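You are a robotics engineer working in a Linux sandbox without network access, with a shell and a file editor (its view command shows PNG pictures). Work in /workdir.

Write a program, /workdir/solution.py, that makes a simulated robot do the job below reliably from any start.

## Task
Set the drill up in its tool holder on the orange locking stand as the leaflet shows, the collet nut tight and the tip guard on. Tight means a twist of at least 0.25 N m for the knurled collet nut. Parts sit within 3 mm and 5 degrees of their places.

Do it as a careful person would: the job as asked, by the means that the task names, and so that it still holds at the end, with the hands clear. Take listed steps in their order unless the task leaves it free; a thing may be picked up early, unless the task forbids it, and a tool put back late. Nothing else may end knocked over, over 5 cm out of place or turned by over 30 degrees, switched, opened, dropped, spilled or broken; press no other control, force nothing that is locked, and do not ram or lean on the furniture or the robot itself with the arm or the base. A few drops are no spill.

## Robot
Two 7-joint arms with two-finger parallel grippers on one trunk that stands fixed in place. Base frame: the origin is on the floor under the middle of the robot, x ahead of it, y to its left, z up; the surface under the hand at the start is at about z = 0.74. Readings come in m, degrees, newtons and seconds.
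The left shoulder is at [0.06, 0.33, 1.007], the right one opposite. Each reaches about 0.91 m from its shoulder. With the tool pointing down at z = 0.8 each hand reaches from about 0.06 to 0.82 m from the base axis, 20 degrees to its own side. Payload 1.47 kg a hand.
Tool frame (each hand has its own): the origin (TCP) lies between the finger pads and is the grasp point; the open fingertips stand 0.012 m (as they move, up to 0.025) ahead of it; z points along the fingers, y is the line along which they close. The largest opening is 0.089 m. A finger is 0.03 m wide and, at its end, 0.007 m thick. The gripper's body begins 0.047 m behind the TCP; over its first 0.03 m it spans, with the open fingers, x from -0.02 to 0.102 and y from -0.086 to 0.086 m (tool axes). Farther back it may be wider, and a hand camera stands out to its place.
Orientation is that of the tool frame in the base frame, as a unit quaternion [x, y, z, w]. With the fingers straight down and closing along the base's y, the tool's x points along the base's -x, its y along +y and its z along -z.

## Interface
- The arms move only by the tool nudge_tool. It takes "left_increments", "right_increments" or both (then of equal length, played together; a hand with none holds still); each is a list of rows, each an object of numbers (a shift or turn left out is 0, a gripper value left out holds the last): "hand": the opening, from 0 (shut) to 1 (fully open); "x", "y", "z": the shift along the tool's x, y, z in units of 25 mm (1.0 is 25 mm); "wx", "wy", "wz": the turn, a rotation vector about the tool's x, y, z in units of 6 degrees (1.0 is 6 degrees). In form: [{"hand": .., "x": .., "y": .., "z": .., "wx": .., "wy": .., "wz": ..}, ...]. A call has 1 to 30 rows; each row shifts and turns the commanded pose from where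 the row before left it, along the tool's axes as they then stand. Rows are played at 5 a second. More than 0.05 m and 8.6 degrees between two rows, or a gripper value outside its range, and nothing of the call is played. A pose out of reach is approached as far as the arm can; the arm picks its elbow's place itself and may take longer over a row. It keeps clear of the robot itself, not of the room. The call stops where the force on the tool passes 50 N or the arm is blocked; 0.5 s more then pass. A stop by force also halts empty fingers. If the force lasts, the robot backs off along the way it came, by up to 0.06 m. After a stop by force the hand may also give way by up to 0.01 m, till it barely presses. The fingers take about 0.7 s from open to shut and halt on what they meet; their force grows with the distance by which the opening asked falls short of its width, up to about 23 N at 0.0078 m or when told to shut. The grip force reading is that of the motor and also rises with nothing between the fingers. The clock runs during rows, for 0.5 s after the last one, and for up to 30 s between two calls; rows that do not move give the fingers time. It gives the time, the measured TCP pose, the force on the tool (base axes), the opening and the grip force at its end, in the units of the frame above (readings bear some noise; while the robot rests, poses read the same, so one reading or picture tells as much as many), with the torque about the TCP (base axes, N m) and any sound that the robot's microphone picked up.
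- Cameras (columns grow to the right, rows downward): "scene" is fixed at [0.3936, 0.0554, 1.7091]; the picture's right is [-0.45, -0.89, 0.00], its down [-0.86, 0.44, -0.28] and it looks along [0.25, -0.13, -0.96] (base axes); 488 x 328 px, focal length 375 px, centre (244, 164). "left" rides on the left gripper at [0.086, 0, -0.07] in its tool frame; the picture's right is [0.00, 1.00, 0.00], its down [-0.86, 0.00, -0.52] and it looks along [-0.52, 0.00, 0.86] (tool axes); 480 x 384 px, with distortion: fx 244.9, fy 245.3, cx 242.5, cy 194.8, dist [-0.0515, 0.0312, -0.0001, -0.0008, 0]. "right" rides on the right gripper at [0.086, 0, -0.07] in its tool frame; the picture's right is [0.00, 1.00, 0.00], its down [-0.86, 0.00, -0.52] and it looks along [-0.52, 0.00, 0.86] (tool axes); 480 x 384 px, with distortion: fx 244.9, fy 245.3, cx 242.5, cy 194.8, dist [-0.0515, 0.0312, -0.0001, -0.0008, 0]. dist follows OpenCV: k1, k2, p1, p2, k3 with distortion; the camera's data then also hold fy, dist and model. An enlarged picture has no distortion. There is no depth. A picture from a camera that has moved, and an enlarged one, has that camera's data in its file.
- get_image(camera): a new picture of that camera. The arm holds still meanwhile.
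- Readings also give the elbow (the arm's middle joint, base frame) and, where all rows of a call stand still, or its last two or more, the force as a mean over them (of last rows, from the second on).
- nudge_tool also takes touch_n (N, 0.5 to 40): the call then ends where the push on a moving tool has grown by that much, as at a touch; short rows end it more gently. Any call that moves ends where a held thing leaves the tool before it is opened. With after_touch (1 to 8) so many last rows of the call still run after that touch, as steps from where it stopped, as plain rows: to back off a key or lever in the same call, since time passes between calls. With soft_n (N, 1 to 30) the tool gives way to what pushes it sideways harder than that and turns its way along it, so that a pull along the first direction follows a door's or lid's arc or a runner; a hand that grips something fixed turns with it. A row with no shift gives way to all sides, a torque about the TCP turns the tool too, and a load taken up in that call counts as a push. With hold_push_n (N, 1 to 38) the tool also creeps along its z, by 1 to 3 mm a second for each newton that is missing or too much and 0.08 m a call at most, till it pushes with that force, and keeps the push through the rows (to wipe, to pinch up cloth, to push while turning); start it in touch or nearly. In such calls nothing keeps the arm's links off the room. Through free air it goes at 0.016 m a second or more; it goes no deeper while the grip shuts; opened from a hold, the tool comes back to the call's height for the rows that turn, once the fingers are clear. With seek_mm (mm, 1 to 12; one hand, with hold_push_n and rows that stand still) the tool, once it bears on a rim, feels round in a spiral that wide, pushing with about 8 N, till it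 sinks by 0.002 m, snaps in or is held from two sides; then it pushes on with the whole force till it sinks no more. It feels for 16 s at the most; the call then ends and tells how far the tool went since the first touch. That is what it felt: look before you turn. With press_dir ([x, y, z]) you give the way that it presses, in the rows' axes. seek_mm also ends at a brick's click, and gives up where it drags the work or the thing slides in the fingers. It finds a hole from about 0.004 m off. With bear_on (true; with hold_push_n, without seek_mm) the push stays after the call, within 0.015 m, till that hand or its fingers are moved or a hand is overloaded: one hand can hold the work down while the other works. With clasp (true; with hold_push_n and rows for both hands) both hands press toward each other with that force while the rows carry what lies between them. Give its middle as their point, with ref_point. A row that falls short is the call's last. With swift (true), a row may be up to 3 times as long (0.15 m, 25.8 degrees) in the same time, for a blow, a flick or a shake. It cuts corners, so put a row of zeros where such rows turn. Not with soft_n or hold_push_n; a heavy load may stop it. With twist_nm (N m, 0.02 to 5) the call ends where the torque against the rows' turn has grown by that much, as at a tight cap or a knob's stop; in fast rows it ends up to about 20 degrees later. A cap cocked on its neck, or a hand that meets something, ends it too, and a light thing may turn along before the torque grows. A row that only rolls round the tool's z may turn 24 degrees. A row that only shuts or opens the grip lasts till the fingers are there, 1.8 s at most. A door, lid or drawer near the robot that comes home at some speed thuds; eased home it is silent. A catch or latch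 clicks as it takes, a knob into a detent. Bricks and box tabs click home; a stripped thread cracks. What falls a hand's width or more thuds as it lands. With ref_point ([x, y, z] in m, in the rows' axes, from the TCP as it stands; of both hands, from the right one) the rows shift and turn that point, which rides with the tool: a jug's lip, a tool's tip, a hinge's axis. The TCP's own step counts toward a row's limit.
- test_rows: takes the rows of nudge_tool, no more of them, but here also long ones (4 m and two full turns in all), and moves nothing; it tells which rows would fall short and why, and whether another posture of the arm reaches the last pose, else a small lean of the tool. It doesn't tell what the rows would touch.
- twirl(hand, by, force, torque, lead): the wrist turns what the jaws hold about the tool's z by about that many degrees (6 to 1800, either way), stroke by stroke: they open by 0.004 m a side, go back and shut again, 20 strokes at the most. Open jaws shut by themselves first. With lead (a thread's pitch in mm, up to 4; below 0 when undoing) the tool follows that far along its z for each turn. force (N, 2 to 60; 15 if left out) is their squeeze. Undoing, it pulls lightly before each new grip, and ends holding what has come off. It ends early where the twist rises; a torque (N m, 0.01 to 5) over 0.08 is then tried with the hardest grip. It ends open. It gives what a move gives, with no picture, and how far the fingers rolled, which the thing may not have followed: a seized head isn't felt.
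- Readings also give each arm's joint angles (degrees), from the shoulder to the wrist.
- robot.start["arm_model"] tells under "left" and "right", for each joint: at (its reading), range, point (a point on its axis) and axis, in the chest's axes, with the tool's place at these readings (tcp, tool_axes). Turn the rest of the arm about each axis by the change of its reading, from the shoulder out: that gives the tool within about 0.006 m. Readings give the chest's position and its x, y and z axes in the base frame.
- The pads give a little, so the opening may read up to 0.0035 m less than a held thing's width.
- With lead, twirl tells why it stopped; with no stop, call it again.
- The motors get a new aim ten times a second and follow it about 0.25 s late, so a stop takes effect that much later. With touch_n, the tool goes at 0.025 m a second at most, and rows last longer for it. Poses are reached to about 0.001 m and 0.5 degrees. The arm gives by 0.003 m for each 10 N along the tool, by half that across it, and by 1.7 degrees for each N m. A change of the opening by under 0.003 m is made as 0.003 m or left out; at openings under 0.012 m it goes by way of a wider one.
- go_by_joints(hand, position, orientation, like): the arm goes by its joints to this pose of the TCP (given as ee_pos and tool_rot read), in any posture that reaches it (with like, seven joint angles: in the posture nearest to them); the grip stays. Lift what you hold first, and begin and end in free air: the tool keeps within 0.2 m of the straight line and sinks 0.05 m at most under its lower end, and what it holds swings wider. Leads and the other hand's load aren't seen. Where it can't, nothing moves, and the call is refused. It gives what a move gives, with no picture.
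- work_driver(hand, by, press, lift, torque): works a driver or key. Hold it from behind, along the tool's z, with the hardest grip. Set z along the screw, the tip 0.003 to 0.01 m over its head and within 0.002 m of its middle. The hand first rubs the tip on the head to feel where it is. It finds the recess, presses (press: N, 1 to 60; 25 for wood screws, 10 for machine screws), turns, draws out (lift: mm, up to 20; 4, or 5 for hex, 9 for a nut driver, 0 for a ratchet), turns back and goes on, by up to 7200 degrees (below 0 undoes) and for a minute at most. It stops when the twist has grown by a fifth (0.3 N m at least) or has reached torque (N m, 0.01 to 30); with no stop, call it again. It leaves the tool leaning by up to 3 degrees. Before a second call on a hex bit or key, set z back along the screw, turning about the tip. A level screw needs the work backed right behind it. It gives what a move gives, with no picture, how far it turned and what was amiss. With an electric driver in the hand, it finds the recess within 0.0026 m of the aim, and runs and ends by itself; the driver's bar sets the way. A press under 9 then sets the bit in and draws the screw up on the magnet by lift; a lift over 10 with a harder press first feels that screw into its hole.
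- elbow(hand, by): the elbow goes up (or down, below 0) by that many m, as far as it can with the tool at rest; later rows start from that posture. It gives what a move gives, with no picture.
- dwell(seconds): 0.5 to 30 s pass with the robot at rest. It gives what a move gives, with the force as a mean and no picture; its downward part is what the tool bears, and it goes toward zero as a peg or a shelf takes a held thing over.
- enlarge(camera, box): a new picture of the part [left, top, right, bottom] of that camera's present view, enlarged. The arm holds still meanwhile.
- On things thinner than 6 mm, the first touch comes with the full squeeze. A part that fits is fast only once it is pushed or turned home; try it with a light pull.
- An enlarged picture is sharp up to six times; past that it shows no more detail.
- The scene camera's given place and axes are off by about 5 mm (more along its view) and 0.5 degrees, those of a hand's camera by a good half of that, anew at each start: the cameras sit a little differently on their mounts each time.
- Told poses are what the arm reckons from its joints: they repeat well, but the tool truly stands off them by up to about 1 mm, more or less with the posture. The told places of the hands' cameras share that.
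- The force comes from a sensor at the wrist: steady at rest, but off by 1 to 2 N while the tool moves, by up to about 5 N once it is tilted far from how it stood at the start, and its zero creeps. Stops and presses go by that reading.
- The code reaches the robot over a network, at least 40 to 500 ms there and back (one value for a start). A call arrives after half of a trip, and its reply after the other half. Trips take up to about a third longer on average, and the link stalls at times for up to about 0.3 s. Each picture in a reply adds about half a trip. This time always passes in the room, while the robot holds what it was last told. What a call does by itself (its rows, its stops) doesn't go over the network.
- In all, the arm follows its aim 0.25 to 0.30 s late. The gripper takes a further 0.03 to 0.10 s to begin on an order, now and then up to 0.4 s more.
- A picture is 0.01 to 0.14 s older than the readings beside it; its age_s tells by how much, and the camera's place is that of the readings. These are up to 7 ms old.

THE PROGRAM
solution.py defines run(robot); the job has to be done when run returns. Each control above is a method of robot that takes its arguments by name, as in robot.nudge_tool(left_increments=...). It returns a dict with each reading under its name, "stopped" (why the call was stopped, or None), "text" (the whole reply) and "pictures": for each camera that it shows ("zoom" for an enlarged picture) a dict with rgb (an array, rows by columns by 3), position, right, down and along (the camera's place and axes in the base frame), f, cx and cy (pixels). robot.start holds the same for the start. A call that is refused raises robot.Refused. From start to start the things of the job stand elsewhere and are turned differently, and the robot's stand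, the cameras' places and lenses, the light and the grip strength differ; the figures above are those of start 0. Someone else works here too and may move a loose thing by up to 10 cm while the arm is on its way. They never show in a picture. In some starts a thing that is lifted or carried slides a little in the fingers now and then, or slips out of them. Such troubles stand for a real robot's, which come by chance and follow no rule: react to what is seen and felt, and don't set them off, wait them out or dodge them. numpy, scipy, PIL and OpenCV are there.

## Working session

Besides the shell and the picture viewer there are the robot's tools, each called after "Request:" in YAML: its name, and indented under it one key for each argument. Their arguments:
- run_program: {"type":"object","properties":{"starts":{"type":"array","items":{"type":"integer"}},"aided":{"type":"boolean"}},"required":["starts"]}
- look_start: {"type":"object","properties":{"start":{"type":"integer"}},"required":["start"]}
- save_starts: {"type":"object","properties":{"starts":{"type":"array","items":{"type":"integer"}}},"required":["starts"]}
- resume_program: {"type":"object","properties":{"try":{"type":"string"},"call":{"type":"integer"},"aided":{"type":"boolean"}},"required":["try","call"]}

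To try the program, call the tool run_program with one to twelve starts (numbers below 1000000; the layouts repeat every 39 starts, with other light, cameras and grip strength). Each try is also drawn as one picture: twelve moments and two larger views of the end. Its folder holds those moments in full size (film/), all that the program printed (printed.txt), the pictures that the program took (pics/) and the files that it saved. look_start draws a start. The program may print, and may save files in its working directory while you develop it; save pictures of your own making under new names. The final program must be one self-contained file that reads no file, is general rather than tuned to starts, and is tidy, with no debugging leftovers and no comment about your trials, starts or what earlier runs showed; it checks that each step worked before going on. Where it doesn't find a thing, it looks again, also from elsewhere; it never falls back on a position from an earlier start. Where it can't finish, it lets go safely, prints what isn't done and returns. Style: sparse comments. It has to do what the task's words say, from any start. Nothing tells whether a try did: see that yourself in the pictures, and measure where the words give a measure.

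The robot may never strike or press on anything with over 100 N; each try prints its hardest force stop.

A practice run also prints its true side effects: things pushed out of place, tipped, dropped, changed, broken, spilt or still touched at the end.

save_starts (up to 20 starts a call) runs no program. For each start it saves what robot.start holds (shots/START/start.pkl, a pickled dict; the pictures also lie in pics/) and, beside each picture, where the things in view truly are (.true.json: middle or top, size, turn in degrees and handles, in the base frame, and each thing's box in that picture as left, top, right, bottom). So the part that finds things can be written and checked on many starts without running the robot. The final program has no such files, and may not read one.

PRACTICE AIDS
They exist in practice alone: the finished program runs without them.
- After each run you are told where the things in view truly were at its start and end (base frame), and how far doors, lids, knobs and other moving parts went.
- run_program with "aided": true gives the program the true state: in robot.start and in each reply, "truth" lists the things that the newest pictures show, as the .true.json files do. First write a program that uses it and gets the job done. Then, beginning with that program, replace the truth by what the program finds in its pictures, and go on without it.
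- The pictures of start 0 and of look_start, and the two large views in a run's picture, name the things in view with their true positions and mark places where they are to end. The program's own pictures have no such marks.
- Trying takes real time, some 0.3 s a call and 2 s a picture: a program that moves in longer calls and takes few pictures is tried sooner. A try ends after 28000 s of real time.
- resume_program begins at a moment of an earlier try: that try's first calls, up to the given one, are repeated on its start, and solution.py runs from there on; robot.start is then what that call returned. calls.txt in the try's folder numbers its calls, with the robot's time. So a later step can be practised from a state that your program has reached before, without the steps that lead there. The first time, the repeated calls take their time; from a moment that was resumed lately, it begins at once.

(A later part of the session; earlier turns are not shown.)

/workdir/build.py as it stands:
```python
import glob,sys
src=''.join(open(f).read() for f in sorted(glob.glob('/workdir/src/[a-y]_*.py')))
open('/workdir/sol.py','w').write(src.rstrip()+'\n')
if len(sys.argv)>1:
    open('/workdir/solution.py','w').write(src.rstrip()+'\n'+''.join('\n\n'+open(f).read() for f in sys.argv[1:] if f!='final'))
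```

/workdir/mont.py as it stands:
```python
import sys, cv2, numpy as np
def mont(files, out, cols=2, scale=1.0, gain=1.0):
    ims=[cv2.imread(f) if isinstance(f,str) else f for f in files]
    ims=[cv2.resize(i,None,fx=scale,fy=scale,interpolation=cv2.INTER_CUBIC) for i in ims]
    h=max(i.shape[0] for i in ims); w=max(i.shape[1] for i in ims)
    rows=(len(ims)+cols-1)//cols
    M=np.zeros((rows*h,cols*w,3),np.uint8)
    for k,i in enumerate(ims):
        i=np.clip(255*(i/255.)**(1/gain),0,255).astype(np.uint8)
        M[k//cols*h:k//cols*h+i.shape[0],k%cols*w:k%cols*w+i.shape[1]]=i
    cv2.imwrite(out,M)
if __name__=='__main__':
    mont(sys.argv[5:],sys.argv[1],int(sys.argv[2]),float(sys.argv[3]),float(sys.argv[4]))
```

```bash
cd /workdir; cat dbg.py; cat lg.sh; cat vw.py vw2.py ed.py; ls runs | tail -5; ls runs/012*
```

```text
# ---- development logging
import pickle, sys, time, traceback
np.set_printoptions(precision=1, suppress=True, linewidth=200)
_L = open("log.txt", "w"); _S = dict(n=0, calls=0, job=None, truth=[], t0=time.time(), clock=0)
_NAMES = {v: k for k, v in list(globals().items()) if isinstance(v, Shape)}
def _log(*a):
    print(f"[{_S['calls']} t{_S['clock']:.0f}]", *a, file=_L, flush=True)
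def _stack():
    return ">".join(f.name for f in traceback.extract_stack() if hasattr(Job, f.name) and f.name not in ("work", "persist"))
class _Spy:
    def __init__(s, r): s._r = r; s.start = r.start; s.Refused = r.Refused
    def __getattr__(s, name):
        def f(**kw):
            _S["calls"] += 1
            try: r = getattr(s._r, name)(**kw)
            except s._r.Refused as e:
                _log("REFUSED", name, e); raise
            _S["clock"] = r.get("clock", _S["clock"])
            if r.get("truth"): _S["truth"] = r["truth"]
            h = kw.get("hand") or ("left" if "left_increments" in kw else "right" if "right_increments" in kw else None)
            if h:
                extra = {k: v for k, v in r.items() if not k.startswith(("left", "right", "chest")) and k not in ("text", "pictures", "stopped", "truth", "clock") and "allow a turn" not in k}
                _log(" ", name[:5], h[0], np.array(r[h + "_ee_pos"]) * 1e3, "F", r[h + "_contact_force"], "w%.1f" % (r[h + "_grip_width"] * 1e3),
                     {k: v for k, v in kw.items() if k in ("touch_n", "seek_mm")} or "", r["stopped"] or "", extra or "")
                if r["stopped"] and "as much as was asked" not in r["stopped"]: _log("TEXT", r["text"][:300].replace("\n", " | "))
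            return r
        return f
_view0 = Arm.view
def _view(self, picture):
    v = _view0(self, picture); job = _S["job"]; _S["n"] += 1; v.n = _S["n"]
    pic = dict(picture, rgb=np.clip(picture["rgb"] * min(1, 255 / picture["rgb"].max()) + .5, 0, 255).astype("u1"))
    pickle.dump(dict(pic=pic, cam=v.pose, tint=self.tint, tool=self.pose, opening=self.opening, hand=self.hand, stack=_stack(), truth=_S["truth"],
                     things={k: (_NAMES[t.shape], t.pose) for k, t in job.things.items()}, seated={_NAMES[p.shape]: h for p, h in job.seated.items()},
                     held=(_NAMES[self.part.shape], self.held) if self.part else None), open(f"v{v.n:03d}.pkl", "wb"))
    _log(f"VIEW {v.n}", _stack(), self.hand, "lens", self.lens)
    return v
Arm.view = _view
def _true(shape):
    key = {"HOLDER": "holder", "RING": "ring", "COLLET": "collet", "DRILL": "bit", "NUT": "nut", "GUARD": "guard"}.get(_NAMES.get(shape))
    return next((t for t in _S["truth"] if key and t["name"].endswith(key)), None)
def _err(th):
    t = _true(th.shape)
    return "" if not t else f"TRUTH err {th.middle - np.array(t['centre']) * 1e3} tilt {t['tilt']} est {angle(th.pose[:3, 2], Z):.1f}"
_fit0 = fit_edges
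def fit_edges(things, views, motions, spans, others=(), sigmas=None):
    m, q = _fit0(things, views, motions, spans, others, sigmas)
    caller = [f.name for f in traceback.extract_stack()[-4:-1]]
    if "search" not in caller and "find" not in caller and "<genexpr>" not in caller:
        th = things[-1].moved(m)
        _log("    fit", caller[-1], getattr(views[0], "n", ""), _NAMES.get(th.shape), th.middle, "d", th.middle - things[-1].middle, "%.1fdeg" % np.degrees(Rotation.from_matrix(m[:3, :3]).magnitude()), "q%.2f" % q, _err(th))
    return m, q
def _wrap(name):
    f0 = getattr(Job, name)
    def f(self, *a, **k):
        t = time.time(); r = f0(self, *a, **k)
        if name == "plan":
            if r is None: _log("PLAN none", a[0].name)
            else:
                H = r.grasp.tool; T = r.pick.tool
                _log("PLAN", a[0].name, r.arm.hand, "cost %.1f/%.1f" % (r.cost, r.pick.cost), "lean %.0f" % (angle(H[:3, 2], -Z) * np.sign(H[2, 0])), "tip", carry(H, fingertip(a[0].width) * Z), "yaw %.0f" % np.degrees(np.arctan2(T[1, 0], T[0, 0])), "open", r.pick.opening, "%.1fs" % (time.time() - t))
        elif name == "find":
            th = self.things.get(a[0]); _log("FIND", a[0], th and th.middle, th and th.pose[:3, 2], th and _err(th), "%.1fs" % (time.time() - t))
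        elif name == "station": _log("STATION", "cost %.1f" % r.cost, r.tool[:3, 3], "fall", r.fall, r.joints.round())
        else: _log(name.upper(), r)
        return r
    setattr(Job, name, f)
for _n in ("plan", "find", "station", "height_of", "lower"): _wrap(_n)
_init0 = Trouble.__init__
def _tinit(self, msg):
    _init0(self, msg); _log("TROUBLE", _stack(), msg)
Trouble.__init__ = _tinit
def run(robot):
    job = _S["job"] = Job(_Spy(robot))
    try:
        undone = job.work(); job.finish()
    except Exception:
        _log(traceback.format_exc()); raise
    print("Not done: " + ", ".join(undone) if undone else "The drill is set up.", "real %.0f s" % (time.time() - _S["t0"]))
#!/bin/bash
# lg.sh run from to
awk -F'[[ ]' -v a=$2 -v b=$3 '$2>=a && $2<=b' /workdir/runs/$1/log.txt | sed 's/stopped in row \([0-9]*\) ([a-z ]*): the force on the tool changed by as much as was asked.*/TOUCH/; s/TRUTH err/E/; s/  */ /g; s/install>//' | cut -c1-${4:-170}
from tl import *
import sol
def getview(run,n):
    d=load(f'runs/{run}/v{n:03d}.pkl')
    v=View(d['pic'],d['cam'],d['tint'],[Thing(fingers(d['opening']),d['tool'])])
    th={k:Thing(getattr(sol,s),p) for k,(s,p) in d['things'].items()}
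    for s,h in d['seated'].items(): th[s]=Thing(getattr(sol,s),th['orange stand'].pose@shift(h*Z))
    if d['held']: th['held']=Thing(getattr(sol,d['held'][0]),d['tool']@d['held'][1])
    return v,th,d
def plain(v,scale=1,gamma=1.5): return cv2.resize((255*np.clip(v.rgb[...,::-1]/255,0,1)**(1/gamma)).astype('u1'),None,fx=scale,fy=scale,interpolation=cv2.INTER_CUBIC)
if __name__=='__main__':
    run=sys.argv[1];ims=[];mode=sys.argv[2]
    for n in map(int,sys.argv[3:]):
        v,th,d=getview(run,n);sc=min(1.3,650/v.size[0])
        im=draw(v,list(th.values()),scale=sc) if th and mode=='o' else plain(v,sc)
        cv2.putText(im,f"{n} {d['stack'].split('>')[-1]}",(4,16),0,.55,(255,255,255),1);ims.append(im[:520])
    mont(ims,'v/vw.png',3)
from vw import *
ims=[];mode=sys.argv[1];run=sys.argv[2]
for a in sys.argv[3:]:
    s,n=a.split(':');v,th,d=getview(f'{run}_start{s}',int(n));sc=min(1.3,650/v.size[0])
    im=draw(v,list(th.values()),scale=sc) if th and mode=='o' else plain(v,sc)
    cv2.putText(im,f"{a} {d['stack'].split('>')[-1]}",(4,16),0,.55,(255,255,255),1);ims.append(im[:520])
mont(ims,'v/vw.png',3)
def sub(f,*pairs):
    f='/workdir/src/'+f
    s=open(f).read()
    for a,b in pairs:
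        assert s.count(a)==1,(f,a,s.count(a))
        s=s.replace(a,b)
    open(f,'w').write(s)
def between(f,a,b,new):
    f='/workdir/src/'+f
    s=open(f).read();assert s.count(a)==1,(a,s.count(a));i=s.index(a);j=s.index(b,i+1) if b else len(s)
    open(f,'w').write(s[:i]+new+s[j:])
012_start4
012_start5
012_start6
012_start7
012_start9
runs/012_start0:
calls.txt
film
film.png
log.txt
pics
printed.txt
solution.py
v001.pkl
v002.pkl
v003.pkl
v004.pkl
v005.pkl
v006.pkl
v007.pkl
v008.pkl
v009.pkl
v010.pkl
v011.pkl
v012.pkl
v013.pkl
v014.pkl
v015.pkl
v016.pkl
v017.pkl
v018.pkl
v019.pkl
v020.pkl
v021.pkl
v022.pkl
v023.pkl
v024.pkl
v025.pkl
v026.pkl
v027.pkl
v028.pkl
v029.pkl
v030.pkl
v031.pkl
v032.pkl
v033.pkl
v034.pkl
v035.pkl
v036.pkl
v037.pkl
v038.pkl
v039.pkl
v040.pkl
v041.pkl
v042.pkl
v043.pkl
v044.pkl
v045.pkl
v046.pkl
v047.pkl
v048.pkl
v049.pkl
v050.pkl
v051.pkl
v052.pkl
v053.pkl
v054.pkl
v055.pkl
v056.pkl
v057.pkl
v058.pkl
v059.pkl
v060.pkl
v061.pkl
v062.pkl
v063.pkl
v064.pkl
v065.pkl
v066.pkl
v067.pkl
v068.pkl
v069.pkl
v070.pkl
v071.pkl
v072.pkl
v073.pkl
v074.pkl
v075.pkl
v076.pkl
v077.pkl
v078.pkl
v079.pkl
v080.pkl
v081.pkl
v082.pkl
v083.pkl
v084.pkl
v085.pkl
v086.pkl
v087.pkl
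v088.pkl
v089.pkl
v090.pkl
v091.pkl
v092.pkl
v093.pkl
v094.pkl
v095.pkl
v096.pkl
v097.pkl
v098.pkl
v099.pkl
v100.pkl
v101.pkl
v102.pkl
v103.pkl
v104.pkl
v105.pkl
v106.pkl

runs/012_start1:
calls.txt
film
film.png
log.txt
pics
printed.txt
solution.py
v001.pkl
v002.pkl
v003.pkl
v004.pkl
v005.pkl
v006.pkl
v007.pkl
v008.pkl
v009.pkl
v010.pkl
v011.pkl
v012.pkl
v013.pkl
v014.pkl
v015.pkl
v016.pkl
v017.pkl
v018.pkl
v019.pkl
v020.pkl
v021.pkl
v022.pkl
v023.pkl
v024.pkl
v025.pkl
v026.pkl
v027.pkl
v028.pkl
v029.pkl
v030.pkl
v031.pkl
v032.pkl
v033.pkl
v034.pkl
v035.pkl
v036.pkl
v037.pkl
v038.pkl
v039.pkl
v040.pkl
v041.pkl
v042.pkl

runs/012_start10:
calls.txt
film
film.png
log.txt
pics
printed.txt
solution.py
v001.pkl
v002.pkl
v003.pkl
v004.pkl
v005.pkl
v006.pkl
v007.pkl
v008.pkl
v009.pkl
v010.pkl
v011.pkl
v012.pkl
v013.pkl
v014.pkl
v015.pkl
v016.pkl
v017.pkl
v018.pkl
v019.pkl
v020.pkl
v021.pkl
v022.pkl
v023.pkl
v024.pkl
v025.pkl
v026.pkl
v027.pkl
v028.pkl
v029.pkl
v030.pkl
v031.pkl
v032.pkl
v033.pkl
v034.pkl
v035.pkl
v036.pkl
v037.pkl
v038.pkl
v039.pkl
v040.pkl
v041.pkl
v042.pkl
v043.pkl
v044.pkl
v045.pkl
v046.pkl
v047.pkl
v048.pkl
v049.pkl
v050.pkl
v051.pkl
v052.pkl
v053.pkl
v054.pkl
v055.pkl
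v056.pkl
v057.pkl
v058.pkl
v059.pkl
v060.pkl
v061.pkl
v062.pkl

runs/012_start11:
calls.txt
film
film.png
log.txt
pics
printed.txt
solution.py
v001.pkl
v002.pkl
v003.pkl
v004.pkl
v005.pkl
v006.pkl
v007.pkl
v008.pkl
v009.pkl
v010.pkl
v011.pkl
v012.pkl
v013.pkl
v014.pkl
v015.pkl
v016.pkl
v017.pkl
v018.pkl
v019.pkl
v020.pkl
v021.pkl
v022.pkl
v023.pkl
v024.pkl
v025.pkl
v026.pkl
v027.pkl
v028.pkl
v029.pkl
v030.pkl
v031.pkl
v032.pkl
v033.pkl
v034.pkl

runs/012_start12:
calls.txt
film
film.png
log.txt
pics
printed.txt
solution.py
v001.pkl
v002.pkl
v003.pkl
v004.pkl
v005.pkl
v006.pkl
v007.pkl
v008.pkl
v009.pkl
v010.pkl
v011.pkl
v012.pkl
v013.pkl
v014.pkl
v015.pkl
v016.pkl
v017.pkl
v018.pkl
v019.pkl
v020.pkl
v021.pkl
v022.pkl
v023.pkl
v024.pkl
v025.pkl
v026.pkl
v027.pkl
v028.pkl
v029.pkl
v030.pkl
v031.pkl
v032.pkl
v033.pkl
v034.pkl
v035.pkl

runs/012_start2:
calls.txt
film
film.png
log.txt
pics
printed.txt
solution.py
v001.pkl
v002.pkl
v003.pkl
v004.pkl
v005.pkl
v006.pkl
v007.pkl
v008.pkl
v009.pkl
v010.pkl
v011.pkl
v012.pkl
v013.pkl
v014.pkl
v015.pkl
v016.pkl
v017.pkl
v018.pkl
v019.pkl
v020.pkl
v021.pkl
v022.pkl
v023.pkl
v024.pkl
v025.pkl
v026.pkl
v027.pkl
v028.pkl
v029.pkl
v030.pkl
v031.pkl
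v032.pkl
v033.pkl
v034.pkl
v035.pkl
v036.pkl
v037.pkl
v038.pkl
v039.pkl
v040.pkl
v041.pkl
v042.pkl
v043.pkl
v044.pkl
v045.pkl
v046.pkl
v047.pkl
v048.pkl
v049.pkl
v050.pkl
v051.pkl
v052.pkl
v053.pkl
v054.pkl
v055.pkl
v056.pkl

runs/012_start3:
calls.txt
film
film.png
log.txt
pics
printed.txt
solution.py
v001.pkl
v002.pkl
v003.pkl
v004.pkl
v005.pkl
v006.pkl
v007.pkl
v008.pkl
v009.pkl
v010.pkl
v011.pkl
v012.pkl
v013.pkl
v014.pkl
v015.pkl
v016.pkl
v017.pkl
v018.pkl
v019.pkl
v020.pkl
v021.pkl
v022.pkl
v023.pkl
v024.pkl
v025.pkl
v026.pkl
v027.pkl
v028.pkl
v029.pkl
v030.pkl
v031.pkl
v032.pkl
v033.pkl
v034.pkl
v035.pkl
v036.pkl
v037.pkl
v038.pkl
v039.pkl

runs/012_start4:
calls.txt
film
film.png
log.txt
pics
printed.txt
solution.py
v001.pkl
v002.pkl
v003.pkl
v004.pkl
v005.pkl
v006.pkl
v007.pkl
v008.pkl
v009.pkl
v010.pkl
v011.pkl
v012.pkl
v013.pkl
v014.pkl
v015.pkl
v016.pkl
v017.pkl
v018.pkl
v019.pkl
v020.pkl
v021.pkl
v022.pkl
v023.pkl
v024.pkl
v025.pkl
v026.pkl
v027.pkl
v028.pkl
v029.pkl
v030.pkl
v031.pkl
v032.pkl
v033.pkl
v034.pkl
v035.pkl
v036.pkl
v037.pkl
v038.pkl
v039.pkl
v040.pkl
v041.pkl
v042.pkl
v043.pkl
v044.pkl
v045.pkl
v046.pkl
v047.pkl
v048.pkl

runs/012_start5:
calls.txt
film
film.png
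log.txt
pics
printed.txt
solution.py
v001.pkl
v002.pkl
v003.pkl
v004.pkl
v005.pkl
v006.pkl
v007.pkl
v008.pkl
v009.pkl
v010.pkl
v011.pkl
v012.pkl
v013.pkl
v014.pkl
v015.pkl
v016.pkl
v017.pkl
v018.pkl
v019.pkl
v020.pkl
v021.pkl
v022.pkl
v023.pkl
v024.pkl
v025.pkl
v026.pkl
v027.pkl
v028.pkl
v029.pkl
v030.pkl
v031.pkl

runs/012_start6:
calls.txt
film
film.png
log.txt
pics
printed.txt
solution.py
v001.pkl
v002.pkl
v003.pkl
v004.pkl
v005.pkl
v006.pkl
v007.pkl
v008.pkl
v009.pkl
v010.pkl
v011.pkl
v012.pkl
v013.pkl
v014.pkl
v015.pkl
v016.pkl
v017.pkl
v018.pkl
v019.pkl
v020.pkl
v021.pkl
v022.pkl
v023.pkl
v024.pkl
v025.pkl
v026.pkl
v027.pkl
v028.pkl
v029.pkl
v030.pkl
v031.pkl
v032.pkl
v033.pkl

runs/012_start7:
calls.txt
film
film.png
log.txt
pics
printed.txt
solution.py
v001.pkl
v002.pkl
v003.pkl
v004.pkl
v005.pkl
v006.pkl
v007.pkl
v008.pkl
v009.pkl
v010.pkl
v011.pkl
v012.pkl
v013.pkl
v014.pkl
v015.pkl
v016.pkl
v017.pkl
v018.pkl
v019.pkl
v020.pkl
v021.pkl
v022.pkl
v023.pkl
v024.pkl
v025.pkl
v026.pkl
v027.pkl
v028.pkl
v029.pkl
v030.pkl
v031.pkl
v032.pkl
v033.pkl
v034.pkl
v035.pkl
v036.pkl
v037.pkl
v038.pkl
v039.pkl
v040.pkl
v041.pkl
v042.pkl
v043.pkl
v044.pkl

runs/012_start9:
calls.txt
film
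film.png
log.txt
pics
printed.txt
solution.py
v001.pkl
v002.pkl
v003.pkl
v004.pkl
v005.pkl
v006.pkl
v007.pkl
v008.pkl
v009.pkl
v010.pkl
v011.pkl
v012.pkl
v013.pkl
v014.pkl
v015.pkl
v016.pkl
v017.pkl
v018.pkl
v019.pkl
v020.pkl
v021.pkl
v022.pkl
v023.pkl
v024.pkl
v025.pkl
v026.pkl
v027.pkl
v028.pkl
v029.pkl
v030.pkl
v031.pkl
v032.pkl
```

```bash
cd /workdir && cat tl.py; cat runs/012_start1/printed.txt | head -60; ./lg.sh 012_start1 0 75 200
```

```text
from sol import *
import sys,json,glob,pickle,time
from mont import mont
np.set_printoptions(precision=2,suppress=True,linewidth=170)
def load(f): return pickle.load(open(f,'rb'))
CP=np.array([86.2,0,-69.8])
def tip(w): return -30+np.sqrt(55**2-(w/2-9)**2)
def tool(s,h):
    T=shift(np.array(s[h+'_ee_pos'])*1e3);T[:3,:3]=Rotation.from_quat(s[h+'_tool_rot']).as_matrix();return T
def pads_(w,a=14.65,L=37.5,r=3):
    t=tip(w);ph=np.radians(np.arange(0,91,30))
    q=np.c_[a-r+r*np.cos(ph),L/2-r+r*np.sin(ph)]
    o=np.vstack([q,q[::-1]*[-1,1],-q,q[::-1]*[1,-1],q[:1]])
    return Shape(marks=[[(x,s*w/2,t-L/2+z) for x,z in o] for s in(-1,1)])
def fingers_(w):
    t=tip(w)
    return Shape(boxes=mirrored(((-15.5,w/2,t-39),(15.5,w/2+7,t),DARK),((-8.5,w/2,t-46),(8.5,w/2+13.5,t-9),DARK),((-15,w/2,t-60),(15,w/2+17,t-40),DARK)))
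def mkview(p,h,tint,cp=CP,blockers=()):
    T=tool(p['state'],h);C=shift(carry(T,cp));C[:3,:3]=Rotation.from_matrix(np.c_[p['right'],p['down'],p['along']]).as_matrix()
    return View(p,C,tint,blockers)
def draw(view,things,others=(),scale=2,gamma=1.5):
    im=cv2.resize((255*np.clip(view.rgb[...,::-1]/255,0,1)**(1/gamma)).astype('u1'),None,fx=scale,fy=scale,interpolation=cv2.INTER_CUBIC)
    o=Outline(things,view,others,[slide(X)])
    for u,v in (o.pixels+.5)*scale-.5: cv2.circle(im,(int(round(u)),int(round(v))),1 if scale>1 else 0,(0,255,255),-1)
    return im
SH={'holder':HOLDER,'ring':RING,'collet':COLLET,'bit':DRILL,'guard':GUARD,'nut':NUT}
def truth(n):
    t=json.load(open(glob.glob(f'shots/{n}/pics/*scene*.true.json')[0]));out={}
    for x in t['things']:
        k=x['name'].split()[-1];c=np.array(x['centre'])*1e3
        if k=='holder': out[k]=Thing(HOLDER,shift([c[0],c[1],761.5])@turn(Z,x['yaw'])@turn(Y,90)@turn(Z,90)@shift([0,0,8.5]))
        elif k in SH: out[k]=Thing(SH[k],shift([c[0],c[1],744 if k=='bit' else 740]))
    d=out['bit'].pose[:3,3]*[1,1,0]+[0,0,740]
    out['rack']=Thing(RACK,shift(d));out['stand']=Thing(STAND,shift(d+[-60,175,0]));out['blue']=Thing(OTHER_STAND,shift(d+[-60,345,0]))
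    return out
def calview(n,h):
    p=mosaic([load(f'runs/010_start{n}/sv_{h}_{i}{j}.pkl') for j in range(3) for i in range(2)])
    T=tool(p['state'],h);t=table_tint(p['rgb'])
    M,q=fit_edges([Thing(pads_(88.8),T)],[mkview(p,h,t)],[slide(T[:3,i]) for i in range(3)],[9,9,9])
    return mkview(p,h,t,CP-(inverse(T)@M@T)[:3,3],[Thing(fingers_(88.8),T)])
NS=(0,1,2,3,4,5,6,7,9,10,11,12)
the left arm has no free way; trying again
the tool holder is not to be seen; trying again
the tool holder is not to be seen; trying again
the tool holder is not to be seen; trying again
the tool holder is not to be seen; trying again
Not done: fit the tool holder, fit the marking ring, fit the collet, fit the drill, fit the collet nut, tighten the nut, fit the tip guard real 1554 s
[1 t2] go_by r [ 474.9 -125. 1113.8] F [-0.3, 0.4, -0.5] w88.8 
[2 t5] go_by r [ 551.2 -189.8 1120.3] F [0.0, 0.8, -0.8] w88.8 
[3 t7] go_by l [ 450.9 218.6 1141. ] F [0.1, 0.4, -0.2] w88.8 
[4 t10] go_by l [ 551.1 189.8 1120.2] F [0.5, 0.4, -0.2] w88.8 
[11 t11] VIEW 1 survey left lens [ 86.4 -0.3 -69.5]
[11 t11] fit look_round 1 None [ 548.6 188.6 1129.8] d [ 0.6 -0.8 3.3] 0.0deg q0.65 
[11 t11] VIEW 2 survey left lens [ 84.4 -1.1 -66.7]
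[18 t15] VIEW 3 survey right lens [ 86.3 0.6 -69.7]
[18 t15] fit look_round 3 None [ 550.2 -192. 1126.4] d [ 1.9 -2.2 0.2] 0.0deg q0.67 
[18 t15] VIEW 4 survey right lens [ 84.5 -1.6 -70.3]
[18 t15] FIND leaflet [934.4 126.7 832.6] [ 0.4 -0.1 0.9] 40.2s
[18 t15] FIND orange stand [628.6 100.6 783. ] [0. 0. 1.] 25.1s
[18 t15] FIND blue stand [626.7 268.6 779. ] [0. 0. 1.] 9.3s
[18 t15] FIND drill rack [688.7 -99.1 754.5] [0. 0. 1.] 49.1s
[18 t15] FIND tool holder [627.4 192.1 761.5] [-1. -0.1 0. ] E [-2.6 -0.9 -0.5] tilt 90 est 90.0 86.8s
[18 t15] fit refine 4 DRILL [689.6 -73.9 786.5] d [0.9 0.6 0. ] 0.0deg q0.54 E [-0.4 1.1 0.5] tilt 0 est 0.0
[18 t15] FIND collet nut [443.2 121.6 753. ] [0. 0. 1.] E [-2.8 -0.4 0. ] tilt 0 est 0.0 6.2s
[18 t15] FIND marking ring [637.4 363.3 746. ] [0. 0. 1.] E [-3.6 -1.7 0. ] tilt 0 est 0.0 2.7s
[18 t15] FIND tip guard [526.8 119.4 764. ] [0. 0. 1.] E [-1.2 0.4 0. ] tilt 0 est 0.0 3.6s
[18 t15] FIND collet [690. 170.4 760. ] [0. 0. 1.] E [-4. -0.6 0. ] tilt 0 est 0.0 15.3s
[18 t15] PLAN tool holder left cost 12.1/2.3 lean 70 tip [ 4.2 -0. 15.5] yaw -168 open 58 47.1s
[19 t48] go_by r [ 349.3 -430.1 1070.5] F [-0.2, -0.2, 0.5] w88.8 
[20 t50] go_by l [ 546.6 178. 1016.1] F [0.7, -0.2, -0.2] w88.8 
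[21 t53] go_by l [529.1 223.1 920.4] F [0.3, -0.3, 0.0] w88.8 
[22 t54] go_by l [573.2 213. 830.7] F [0.6, -0.6, 0.1] w88.8 
[23 t56] nudge l [573.1 212.8 830.7] F [0.6, -0.8, 0.3] w58.0 
[25 t57] VIEW 5 take>look_closely left lens [ 84.4 -1.1 -66.7]
[25 t57] fit refine 5 STAND [629.7 101.4 783. ] d [1. 0.8 0. ] 0.4deg q0.50 
[25 t57] fit refine 5 OTHER_STAND [629. 270. 779.] d [2.4 1.4 0. ] 0.5deg q0.59 
[25 t57] fit refine 5 COLLET [692.5 172.2 760. ] d [2.5 1.7 0. ] 0.0deg q0.41 E [-1.5 1.2 0. ] tilt 0 est 0.0
[25 t57] fit refine 5 HOLDER [629.7 193.7 761.5] d [2.3 1.5 0. ] 0.1deg q0.53 E [-0.3 0.7 -0.5] tilt 90 est 90.0
[25 t57] PLAN tool holder left cost 12.1/2.3 lean 70 tip [ 4.2 -0. 15.5] yaw -168 open 58 0.1s
[26 t59] nudge l [575.4 213.6 831.4] F [0.7, -0.5, 0.0] w58.0 
[27 t61] nudge l [589.8 203.1 795.2] F [0.8, -0.5, -0.2] w58.0 {'touch_n': 4} 
[28 t63] nudge l [597.5 197. 778.1] F [0.8, -0.6, -0.1] w58.0 {'touch_n': 4} 
[29 t64] nudge l [597.4 196.6 778.3] F [0.4, -0.5, 0.0] w46.0 
[30 t67] nudge l [596.3 196.2 887.9] F [0.7, -0.4, -5.3] w46.0 
[30 t67] STATION cost 3.5 [623.6 118.1 841.4] fall 0.0 [ 6. 59. -14. 91. -79. -74. 34.]
[31 t71] go_by l [ 770.5 215.5 1002.1] F [1.4, 0.0, -5.0] w45.2 
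[32 t71] REFUSED go_by_joints it found no way there; nothing moved
[33 t74] nudge l [ 770.5 215.9 1032.3] F [1.3, 0.1, -4.7] w45.2 {'touch_n': 5} 
[34 t74] REFUSED go_by_joints it found no way there; nothing moved
[35 t76] nudge l [ 770. 216.2 1062.5] F [1.6, 0.1, -4.8] w45.2 {'touch_n': 5} 
[36 t76] REFUSED go_by_joints it found no way there; nothing moved
[37 t78] nudge l [ 770.2 215.8 1092.3] F [1.6, 0.3, -5.1] w45.2 {'touch_n': 5} 
[37 t78] TROUBLE insert>travel the left arm has no free way
[38 t81] nudge l [ 770.3 215. 1202.1] F [1.6, 0.6, -4.8] w45.2 
[38 t81] STATION cost 1.0 [383. -77.2 778.2] fall 0.0 [ 57. 25. 2. 121. -50. 38. -16.]
[39 t83] go_by l [603.8 -29.2 972.4] F [0.6, 0.6, -5.6] w45.2 
[40 t86] go_by l [383. -77.2 827.9] F [0.5, 0.5, -5.8] w45.2 
[42 t87] VIEW 6 recover>set_down left lens [ 84.4 -1.1 -66.7]
[42 t87] fit measure_load 6 HOLDER [402.7 -51.8 815.9] d [-1.5 0.6 4.2] 1.1deg q0.17 E [-6.3 8.2 24.9] tilt 48 est 88.9
[43 t89] nudge l [383. -77.1 792.5] F [0.3, 0.7, -4.4] w45.2 {'touch_n': 5} 
[44 t91] nudge l [383.3 -77.4 785.9] F [0.4, 0.2, -2.5] w45.2 {'touch_n': 3} TOUCH
[45 t92] nudge l [383.3 -77.6 786.1] F [0.6, 0.5, -0.1] w58.0 
[46 t95] nudge l [355.5 -85.7 839.1] F [0.4, 0.5, 0.0] w58.0 
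[47 t96] nudge r [ 349.9 -429.6 1109.4] F [-0.3, 0.0, -0.2] w88.8 
[47 t96] PLAN tool holder left cost 7.4/1.0 lean 70 tip [ 7.5 -0. 17.3] yaw -117 open 58 10.5s
[48 t105] go_by r [ 349.8 -429.8 1069.7] F [0.2, 0.1, -0.4] w88.8 
[49 t106] go_by l [367.1 -93.8 832. ] F [0.0, 0.4, -0.2] w58.0 
[51 t107] VIEW 7 take>look_closely left lens [ 84.4 -1.1 -66.7]
[51 t107] fit refine 7 STAND [631.5 103.5 783. ] d [1.9 2.1 0. ] 1.0deg q0.21 
[51 t107] fit refine 7 OTHER_STAND [634.8 278.4 779. ] d [5.7 8.5 0. ] 1.4deg q0.42 
[51 t107] fit refine 7 NUT [447.6 126.1 753. ] d [4.5 4.5 0. ] 0.0deg q0.66 E [1.6 4.1 0. ] tilt 0 est 0.0
[51 t107] fit refine 7 RING [647.8 379.5 746. ] d [10.4 16.2 0. ] 0.0deg q0.55 E [ 6.8 14.5 0. ] tilt 0 est 0.0
[51 t107] fit refine 7 GUARD [529.4 121.6 764. ] d [2.5 2.2 0. ] 0.0deg q0.52 E [1.4 2.6 0. ] tilt 0 est 0.0
[51 t107] fit refine 7 HOLDER [415.5 -42.6 761.5] d [10.8 10.3 0. ] 10.0deg q0.32 E [6.5 7.4 2.5] tilt 77 est 90.1
[52 t110] go_by l [ 552.1 189.7 1124.6] F [0.7, 0.5, -0.1] w58.0 
[53 t112] nudge l [ 551.4 188.6 1124.2] F [0.4, 0.3, 0.1] w88.8 
[54 t114] go_by r [ 553.2 -191.2 1120.1] F [0.1, 0.5, -0.7] w88.8 
[61 t115] VIEW 8 take>look_closely>survey left lens [ 84.4 -1.1 -66.7]
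[68 t118] VIEW 9 take>look_closely>survey right lens [ 84.5 -1.6 -70.3]
[68 t118] fit refine 8 LEAFLET [934.7 126.6 832.6] d [ 0.2 -0.1 0. ] 0.0deg q0.83 
[68 t118] fit refine 8 STAND [626.9 99.3 783. ] d [-2.8 -2.1 -0. ] 0.2deg q0.60 
[68 t118] fit refine 8 OTHER_STAND [626.8 268.8 779. ] d [-8. -9.7 0. ] 0.8deg q0.64 
[68 t118] fit refine 9 RACK [688.2 -98.9 754.5] d [-0.4 0.2 0. ] 0.0deg q0.50 
[68 t118] fit refine 9 DRILL [689.3 -73.9 786.5] d [0.6 0.7 0. ] 0.0deg q0.57 E [-0.7 1.1 0.5] tilt 0 est 0.0
[68 t118] fit refine 8 NUT [443.4 121.7 753. ] d [-4.2 -4.4 0. ] 0.0deg q0.67 E [-2.6 -0.3 0. ] tilt 0 est 0.0
[68 t118] fit refine 8 RING [640.1 372.8 746. ] d [-7.6 -6.7 0. ] 0.0deg q0.39 E [-0.9 7.8 0. ] tilt 0 est 0.0
[68 t118] fit refine 8 GUARD [525.3 117.8 764. ] d [-1.5 -1.6 0. ] 0.0deg q0.60 E [-2.7 -1.2 0. ] tilt 0 est 0.0
[68 t118] fit refine 8 COLLET [690.2 170.4 760. ] d [-2.2 -1.8 0. ] 0.0deg q0.55 E [-3.8 -0.6 0. ] tilt 0 est 0.0
[68 t118] FIND tool holder None None None 20.2s
[68 t118] FIND marking ring [637.7 363.3 746. ] [0. 0. 1.] E [-3.3 -1.7 0. ] tilt 0 est 0.0 0.4s
[69 t136] go_by l [ 414.5 129.7 1108.5] F [0.3, 0.5, -0.1] w88.8 
[70 t138] go_by r [ 414.4 -131. 1105.2] F [-0.1, 0.5, -1.1] w88.8 
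```

View /workdir/runs/012_start1/film.png

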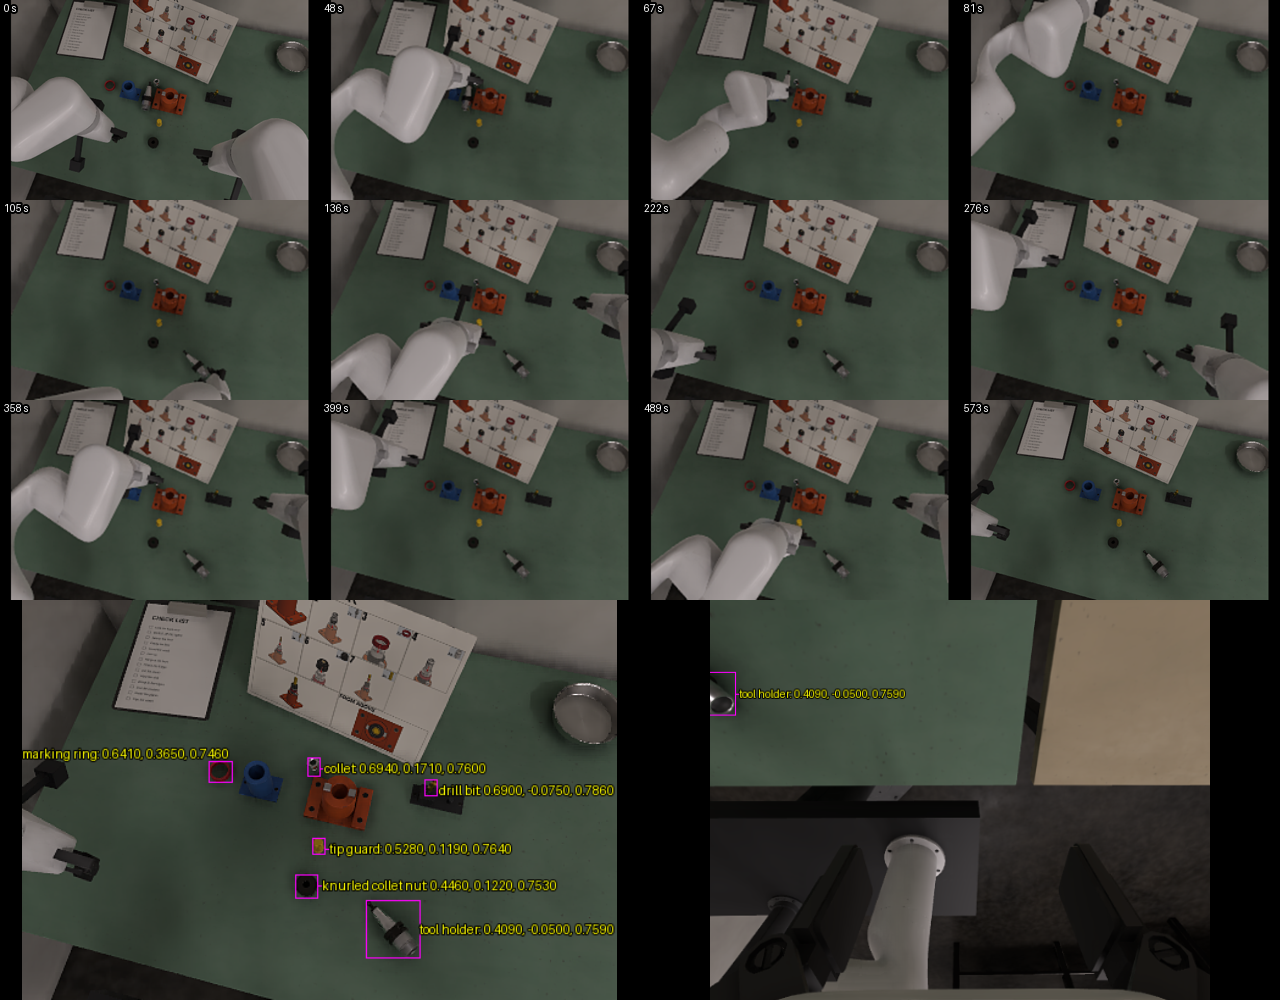

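```bash
cd /workdir && for s in 0 1 2 3 4 5 6 7 9 10 11 12; do echo "== $s"; grep -E "PLAN tool holder|measure_load [0-9]+ HOLDER|TROUBLE|STATION" runs/012_start$s/log.txt | awk '/PLAN/{p=$0;next} {if(p){print p;p=""} print}' | grep -E "holder|HOLDER|TROUBLE" | sed 's/TRUTH err/E/; s/  */ /g' | cut -c1-150 | head -7; done
```

```text
== 0
[24 t53] PLAN tool holder right cost 9.6/2.6 lean 80 tip [ 7.9 -0. 18.6] yaw 175 open 58 0.1s
[37 t73] TROUBLE install>insert>travel the right arm has no free way
[43 t81] fit measure_load 6 HOLDER [404.3 92.2 811.1] d [ 0.4 -0.2 -0.7] 0.2deg q0.51 E [ 0.3 0.2 -0.9] tilt 90 est 89.8
[173 t231] PLAN tool holder right cost 7.6/1.2 lean 60 tip [ 6.9 -0. 16. ] yaw 120 open 58 0.1s
[213 t276] TROUBLE install>take the tool holder could not be made out
[375 t472] PLAN tool holder right cost 7.6/1.2 lean 60 tip [ 6.9 -0. 16. ] yaw 120 open 58 0.2s
[415 t518] TROUBLE install>take the tool holder could not be made out
== 1
[25 t57] PLAN tool holder left cost 12.1/2.3 lean 70 tip [ 4.2 -0. 15.5] yaw -168 open 58 0.1s
[37 t78] TROUBLE install>insert>travel the left arm has no free way
[42 t87] fit measure_load 6 HOLDER [402.7 -51.8 815.9] d [-1.5 0.6 4.2] 1.1deg q0.17 E [-6.3 8.2 24.9] tilt 48 est 88.9
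[47 t96] PLAN tool holder left cost 7.4/1.0 lean 70 tip [ 7.5 -0. 17.3] yaw -117 open 58 10.5s
[116 t189] TROUBLE install>take the tool holder is not to be seen
[187 t307] TROUBLE install>take the tool holder is not to be seen
[258 t422] TROUBLE install>take the tool holder is not to be seen
== 2
[72 t122] PLAN tool holder right cost 7.9/1.4 lean 70 tip [ 7.5 -0. 17.3] yaw -65 open 58 0.2s
[77 t130] TROUBLE install>take>lift the tool holder left the fingers
[148 t217] PLAN tool holder right cost 7.9/1.4 lean 70 tip [ 7.5 -0. 17.3] yaw -58 open 58 16.4s
[221 t339] TROUBLE install>take the tool holder is not to be seen
[292 t455] TROUBLE install>take the tool holder is not to be seen
[363 t567] TROUBLE install>take the tool holder is not to be seen
[434 t674] TROUBLE install>take the tool holder is not to be seen
== 3
[48 t99] PLAN tool holder left cost 8.1/1.1 lean 70 tip [ 7.5 -0. 17.3] yaw -80 open 58 0.1s
[57 t116] fit measure_load 10 HOLDER [625.2 40.6 904.3] d [-0.4 -2.1 -1.1] 0.5deg q0.52 E [ 0.2 -0.4 0.3] tilt 0 est 0.4
[63 t124] fit measure_load 11 HOLDER [630. 47.8 883.7] d [-0.1 -0.4 -0.8] 0.1deg q0.56 E [-0. -1.2 -0.3] tilt 1 est 0.2
[66 t128] fit measure_load 12 HOLDER [629.9 48.2 883.8] d [ 0. 0. -0.2] 0.1deg q0.56 E [-0.1 -0.8 -1.2] tilt 1 est 0.3
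== 4
[24 t52] PLAN tool holder left cost 8.3/2.1 lean 60 tip [ 6.9 -0. 16. ] yaw 176 open 58 0.1s
[38 t72] fit measure_load 6 HOLDER [580.1 -53.7 906.3] d [ 0.1 -0.5 2.1] 0.8deg q0.49 E [ 0.1 -1.7 1.3] tilt 0 est 0.7
[42 t76] fit measure_load 7 HOLDER [580. -51.8 884.3] d [ 0. -0. -0.4] 0.1deg q0.53 E [ 0. -1.8 1.3] tilt 1 est 0.1
[155 t262] TROUBLE install>take>lift the collet nut left the fingers
[211 t318] TROUBLE install>take>lift the collet nut left the fingers
[244 t353] TROUBLE install>take>lift the collet nut left the fingers
== 5
[24 t63] PLAN tool holder right cost 8.8/1.7 lean 80 tip [ 7.9 -0. 18.6] yaw 87 open 58 0.1s
[36 t85] fit measure_load 6 HOLDER [630.4 2.1 904. ] d [0.1 0.6 0.3] 0.3deg q0.57 E [-0.6 1.1 1. ] tilt 0 est 0.1
[40 t90] fit measure_load 7 HOLDER [628.9 1.5 884.7] d [-0. -0.2 -0.3] 0.2deg q0.60 E [-0.1 1.5 0.7] tilt 1 est 0.1
== 6
[23 t53] PLAN tool holder left cost 7.7/1.4 lean 60 tip [ 6.9 -0. 16. ] yaw -177 open 58 0.1s
[35 t72] fit measure_load 6 HOLDER [633.6 51.2 906. ] d [0.1 0.4 1.1] 0.0deg q0.52 E [0.6 0.2 1. ] tilt 0 est 0.2
[38 t75] fit measure_load 7 HOLDER [631.8 51. 884.8] d [-0. -0.1 0. ] 0.0deg q0.53 E [0.8 0. 0.8] tilt 0 est 0.2
[54 t102] fit measure_load 8 HOLDER [632.4 52.8 886.2] d [ 0. 0.2 -0.2] 0.2deg q0.53 E [0.4 0.8 0.2] tilt 0 est 0.1
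[59 t107] fit measure_load 9 HOLDER [631.2 50.5 884.1] d [-0. -0. 0.] 0.0deg q0.53 E [1.2 0.5 1.1] tilt 0 est 0.2
== 7
[30 t79] PLAN tool holder left cost 13.6/4.8 lean 90 tip [ 8. -0. 17.] yaw -129 open 52 0.1s
[40 t97] fit measure_load 7 HOLDER [581.2 101.8 905.2] d [0.2 0.5 0.5] 0.6deg q0.46 E [1.2 0.8 1.2] tilt 0 est 0.6
[44 t101] fit measure_load 8 HOLDER [582.1 101.2 884. ] d [ 0. 0.1 -0.2] 0.2deg q0.48 E [1.1 0.2 1. ] tilt 0 est 0.3
[50 t106] fit measure_load 9 HOLDER [582.3 101.7 884.7] d [ 0. 0.1 -0.1] 0.0deg q0.47 E [0.3 0.7 0.7] tilt 0 est 0.1
[66 t131] fit measure_load 10 HOLDER [582.3 101.9 887.9] d [-0.2 -0.5 0.3] 1.4deg q0.45 E [1.3 0.9 0.9] tilt 2 est 1.2
[70 t135] fit measure_load 11 HOLDER [583.2 101.6 884.8] d [0.1 0.2 0.2] 0.1deg q0.46 E [1.2 0.6 0.8] tilt 0 est 0.0
[70 t135] TROUBLE install>insert>station the tool holder cannot be put down the way it is held
== 9
[24 t52] PLAN tool holder left cost 8.8/1.0 lean 80 tip [ 7.9 -0. 18.6] yaw 11 open 58 0.2s
[37 t71] fit measure_load 6 HOLDER [ 632. -101.3 907.8] d [-0.2 -0.6 0.5] 0.3deg q0.61 E [-0. -0.3 -0.2] tilt 0 est 0.1
[42 t77] fit measure_load 7 HOLDER [ 629.5 -102.6 884.4] d [-0. -0.1 -0.3] 0.0deg q0.62 E [ 0.5 -0.6 -0.6] tilt 0 est 0.2
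== 10
[23 t54] PLAN tool holder right cost 7.2/0.9 lean 60 tip [ 6.9 -0. 16. ] yaw 118 open 58 0.5s
[33 t70] fit measure_load 6 HOLDER [627.3 -99.2 901.8] d [-0. 0.6 -2.1] 0.6deg q0.29 E [-0.7 -5.2 -2.2] tilt 16 est 0.6
[39 t76] fit measure_load 7 HOLDER [629.2 -99.7 886.4] d [-0. 1.5 -0. ] 1.8deg q0.26 E [ 0.2 -3.7 -2.6] tilt 16 est 1.7
[39 t76] TROUBLE install>insert>aim the tool holder is not seen in the fingers
[45 t88] fit measure_load 8 HOLDER [393.8 -94.9 813.5] d [ 0.1 -0.1 2.3] 1.4deg q0.26 E [-2.2 2.1 7.5] tilt 73 est 88.5
[118 t199] PLAN tool holder left cost 6.9/2.6 lean 135 tip [ 9.9 -0. 11.9] yaw 9 open 58 6.0s
[191 t329] TROUBLE install>rearrange>take the tool holder is not to be seen
== 11
[23 t57] PLAN tool holder left cost 8.2/2.2 lean 70 tip [ 7.5 -0. 17.3] yaw -113 open 58 0.1s
[37 t80] TROUBLE install>insert>travel the left arm has no free way
[42 t88] fit measure_load 6 HOLDER [393.3 185.6 811.1] d [ 0.1 0. -0.5] 0.0deg q0.57 E [ 0.3 -0.4 0.1] tilt 90 est 90.1
[50 t108] PLAN tool holder left cost 6.7/0.7 lean 70 tip [ 7.5 -0. 17.3] yaw -36 open 58 0.1s
[61 t129] fit measure_load 8 HOLDER [581. -52.2 904.5] d [ 0.1 -0.4 0.1] 0.0deg q0.57 E [-0. -0.2 0.5] tilt 0 est 0.1
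[64 t133] fit measure_load 9 HOLDER [580.1 -50.7 884.4] d [ 0. -0. -0.1] 0.0deg q0.56 E [ 0.1 -0.7 0.4] tilt 0 est 0.0
== 12
[23 t55] PLAN tool holder left cost 8.2/0.7 lean 80 tip [ 7.9 -0. 18.6] yaw 18 open 58 0.1s
[33 t73] fit measure_load 6 HOLDER [628.8 49.9 904.8] d [-0.2 -0.5 -0.5] 0.1deg q0.57 E [-0.2 -1.1 -0.2] tilt 0 est 0.2
[39 t80] fit measure_load 7 HOLDER [629.9 48. 884.1] d [-0. -0.1 -0.3] 0.1deg q0.59 E [-0.1 -1. 0.1] tilt 0 est 0.1
[60 t119] TROUBLE install>insert>travel the marking ring left the fingers
```

```bash
cd /workdir && for s in 2 4 12; do echo "== $s"; grep -B5 "left the fingers" runs/012_start$s/log.txt | sed 's/TRUTH err/E/; s/  */ /g' | cut -c1-260; done
```

```text
== 2
[74 t126] nudge r [702.2 -1.7 793.5] F [0.2, -0.3, 0.2] w58.0 {'touch_n': 4} 
[75 t127] nudge r [702.7 5.2 776.1] F [0.2, -0.4, 0.4] w58.0 {'touch_n': 4} 
[76 t129] nudge r [702.4 5.1 776. ] F [-0.1, -0.5, 0.3] w45.6 
[77 t130] nudge r [702.2 5.4 828.5] F [0.3, -0.3, 0.1] w0.0 stopped in row 5 (right hand): the held thing left the tool; the commanded pose is now the measured one {'stopped in row 5 (right hand)': 'the held thing left the tool; the commanded pose is now the m
[77 t130] TEXT clock: 130.4 | left_ee_pos: [0.3504, 0.4299, 1.0697] | left_tool_rot: [1.0, -0.002, 0.0, 0.001] | left_contact_force: [-0.5, 0.8, 0.1] | left_wrist_torque: [-0.12, -0.07, 0.0] | left_grip_width: 0.0888 | left_grip_force: 0.1 | left_joint angles:
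[77 t130] TROUBLE install>take>lift the tool holder left the fingers
== 4
[152 t257] nudge r [ 580.8 -177.1 787. ] F [-0.1, 0.0, -0.2] w54.7 {'touch_n': 4} 
[153 t259] nudge r [ 580.5 -177.4 766.3] F [0.1, 0.1, -0.4] w54.7 {'touch_n': 4} 
[154 t260] nudge r [ 580.3 -177.4 766.1] F [0.0, -0.1, -0.4] w41.9 
[155 t262] nudge r [ 580.6 -176.8 839.8] F [0.0, 0.0, -0.5] w7.2 stopped in row 7 (right hand): the held thing left the tool; the commanded pose is now the measured one {'stopped in row 7 (right hand)': 'the held thing left the tool; the commanded pose is now 
[155 t262] TEXT clock: 262.1 | left_ee_pos: [0.3502, 0.4295, 1.0703] | left_tool_rot: [1.0, -0.001, 0.0, 0.0] | left_contact_force: [0.3, 0.1, -0.2] | left_wrist_torque: [-0.01, 0.04, 0.0] | left_grip_width: 0.0381 | left_grip_force: 0.1 | left_joint angles: [
[155 t262] TROUBLE install>take>lift the collet nut left the fingers
--
[208 t314] nudge r [ 527.1 -159.9 786.9] F [0.2, 0.1, -0.2] w54.7 {'touch_n': 4} 
[209 t316] nudge r [ 527.2 -159.5 767.4] F [0.0, 0.0, -0.4] w54.7 {'touch_n': 4} 
[210 t317] nudge r [ 527.1 -159.5 767.3] F [-0.1, -0.1, -0.3] w42.9 
[211 t318] nudge r [ 527.3 -159.3 811.2] F [0.2, 0.1, -0.4] w0.0 stopped in row 5 (right hand): the held thing left the tool; the commanded pose is now the measured one {'stopped in row 5 (right hand)': 'the held thing left the tool; the commanded pose is now 
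[211 t318] TEXT clock: 318.4 | left_ee_pos: [0.3511, 0.4295, 1.0699] | left_tool_rot: [1.0, 0.0, 0.001, 0.0] | left_contact_force: [0.2, -0.1, -0.1] | left_wrist_torque: [0.0, 0.03, -0.01] | left_grip_width: 0.0888 | left_grip_force: 0.1 | left_joint angles: [
[211 t318] TROUBLE install>take>lift the collet nut left the fingers
--
[241 t348] nudge r [ 527.2 -160.1 787. ] F [0.0, 0.0, -0.3] w54.7 {'touch_n': 4} 
[242 t350] nudge r [ 527.8 -159.9 766.8] F [0.1, -0.2, -0.2] w54.7 {'touch_n': 4} 
[243 t352] nudge r [ 527.8 -159.9 766.8] F [0.1, -0.2, -0.2] w42.9 
[244 t353] nudge r [ 527.2 -160.2 822.1] F [0.1, -0.3, -0.9] w0.0 stopped in row 6 (right hand): the held thing left the tool; the commanded pose is now the measured one {'stopped in row 6 (right hand)': 'the held thing left the tool; the commanded pose is now
[244 t353] TEXT clock: 353.1 | left_ee_pos: [0.3504, 0.4301, 1.0701] | left_tool_rot: [1.0, 0.0, 0.002, 0.0] | left_contact_force: [0.2, 0.2, 0.0] | left_wrist_torque: [-0.02, 0.01, -0.02] | left_grip_width: 0.0888 | left_grip_force: 0.1 | left_joint angles: [
[244 t353] TROUBLE install>take>lift the collet nut left the fingers
== 12
[58 t115] nudge l [519.6 52.3 766.2] F [0.3, 0.1, 0.4] w46.1 
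[59 t117] nudge l [519.4 53. 875.6] F [0.1, -0.1, 0.2] w46.1 
[59 t117] STATION cost 1.9 [629. 49.8 866.2] fall 2.0 [25. 37. 2. 81. -2. 61. -3.]
[60 t119] go_by l [560.6 45.5 913.9] F [1.4, 0.1, 3.1] w0.0 stopped (left hand): the held thing left the tool; the commanded pose is now the measured one {'heard': 'thud', 'stopped (left hand)': 'the held thing left the tool; the commanded pose is now the meas
[60 t119] TEXT clock: 118.9 | left_ee_pos: [0.5606, 0.0455, 0.9139] | left_tool_rot: [0.947, -0.321, 0.003, 0.003] | left_contact_force: [1.4, 0.1, 3.1] | left_wrist_torque: [-0.03, 0.14, -0.04] | left_grip_width: 0.0 | left_grip_force: 22.9 | left_joint angle
[60 t119] TROUBLE install>insert>travel the marking ring left the fingers
```

```bash
cd /workdir && export OMP_NUM_THREADS=1 OPENBLAS_NUM_THREADS=1 && python3 build.py && python3 vw2.py p 012 7:7 7:11 7:12 10:6 1:6 10:9
```

```text
(no output)
```

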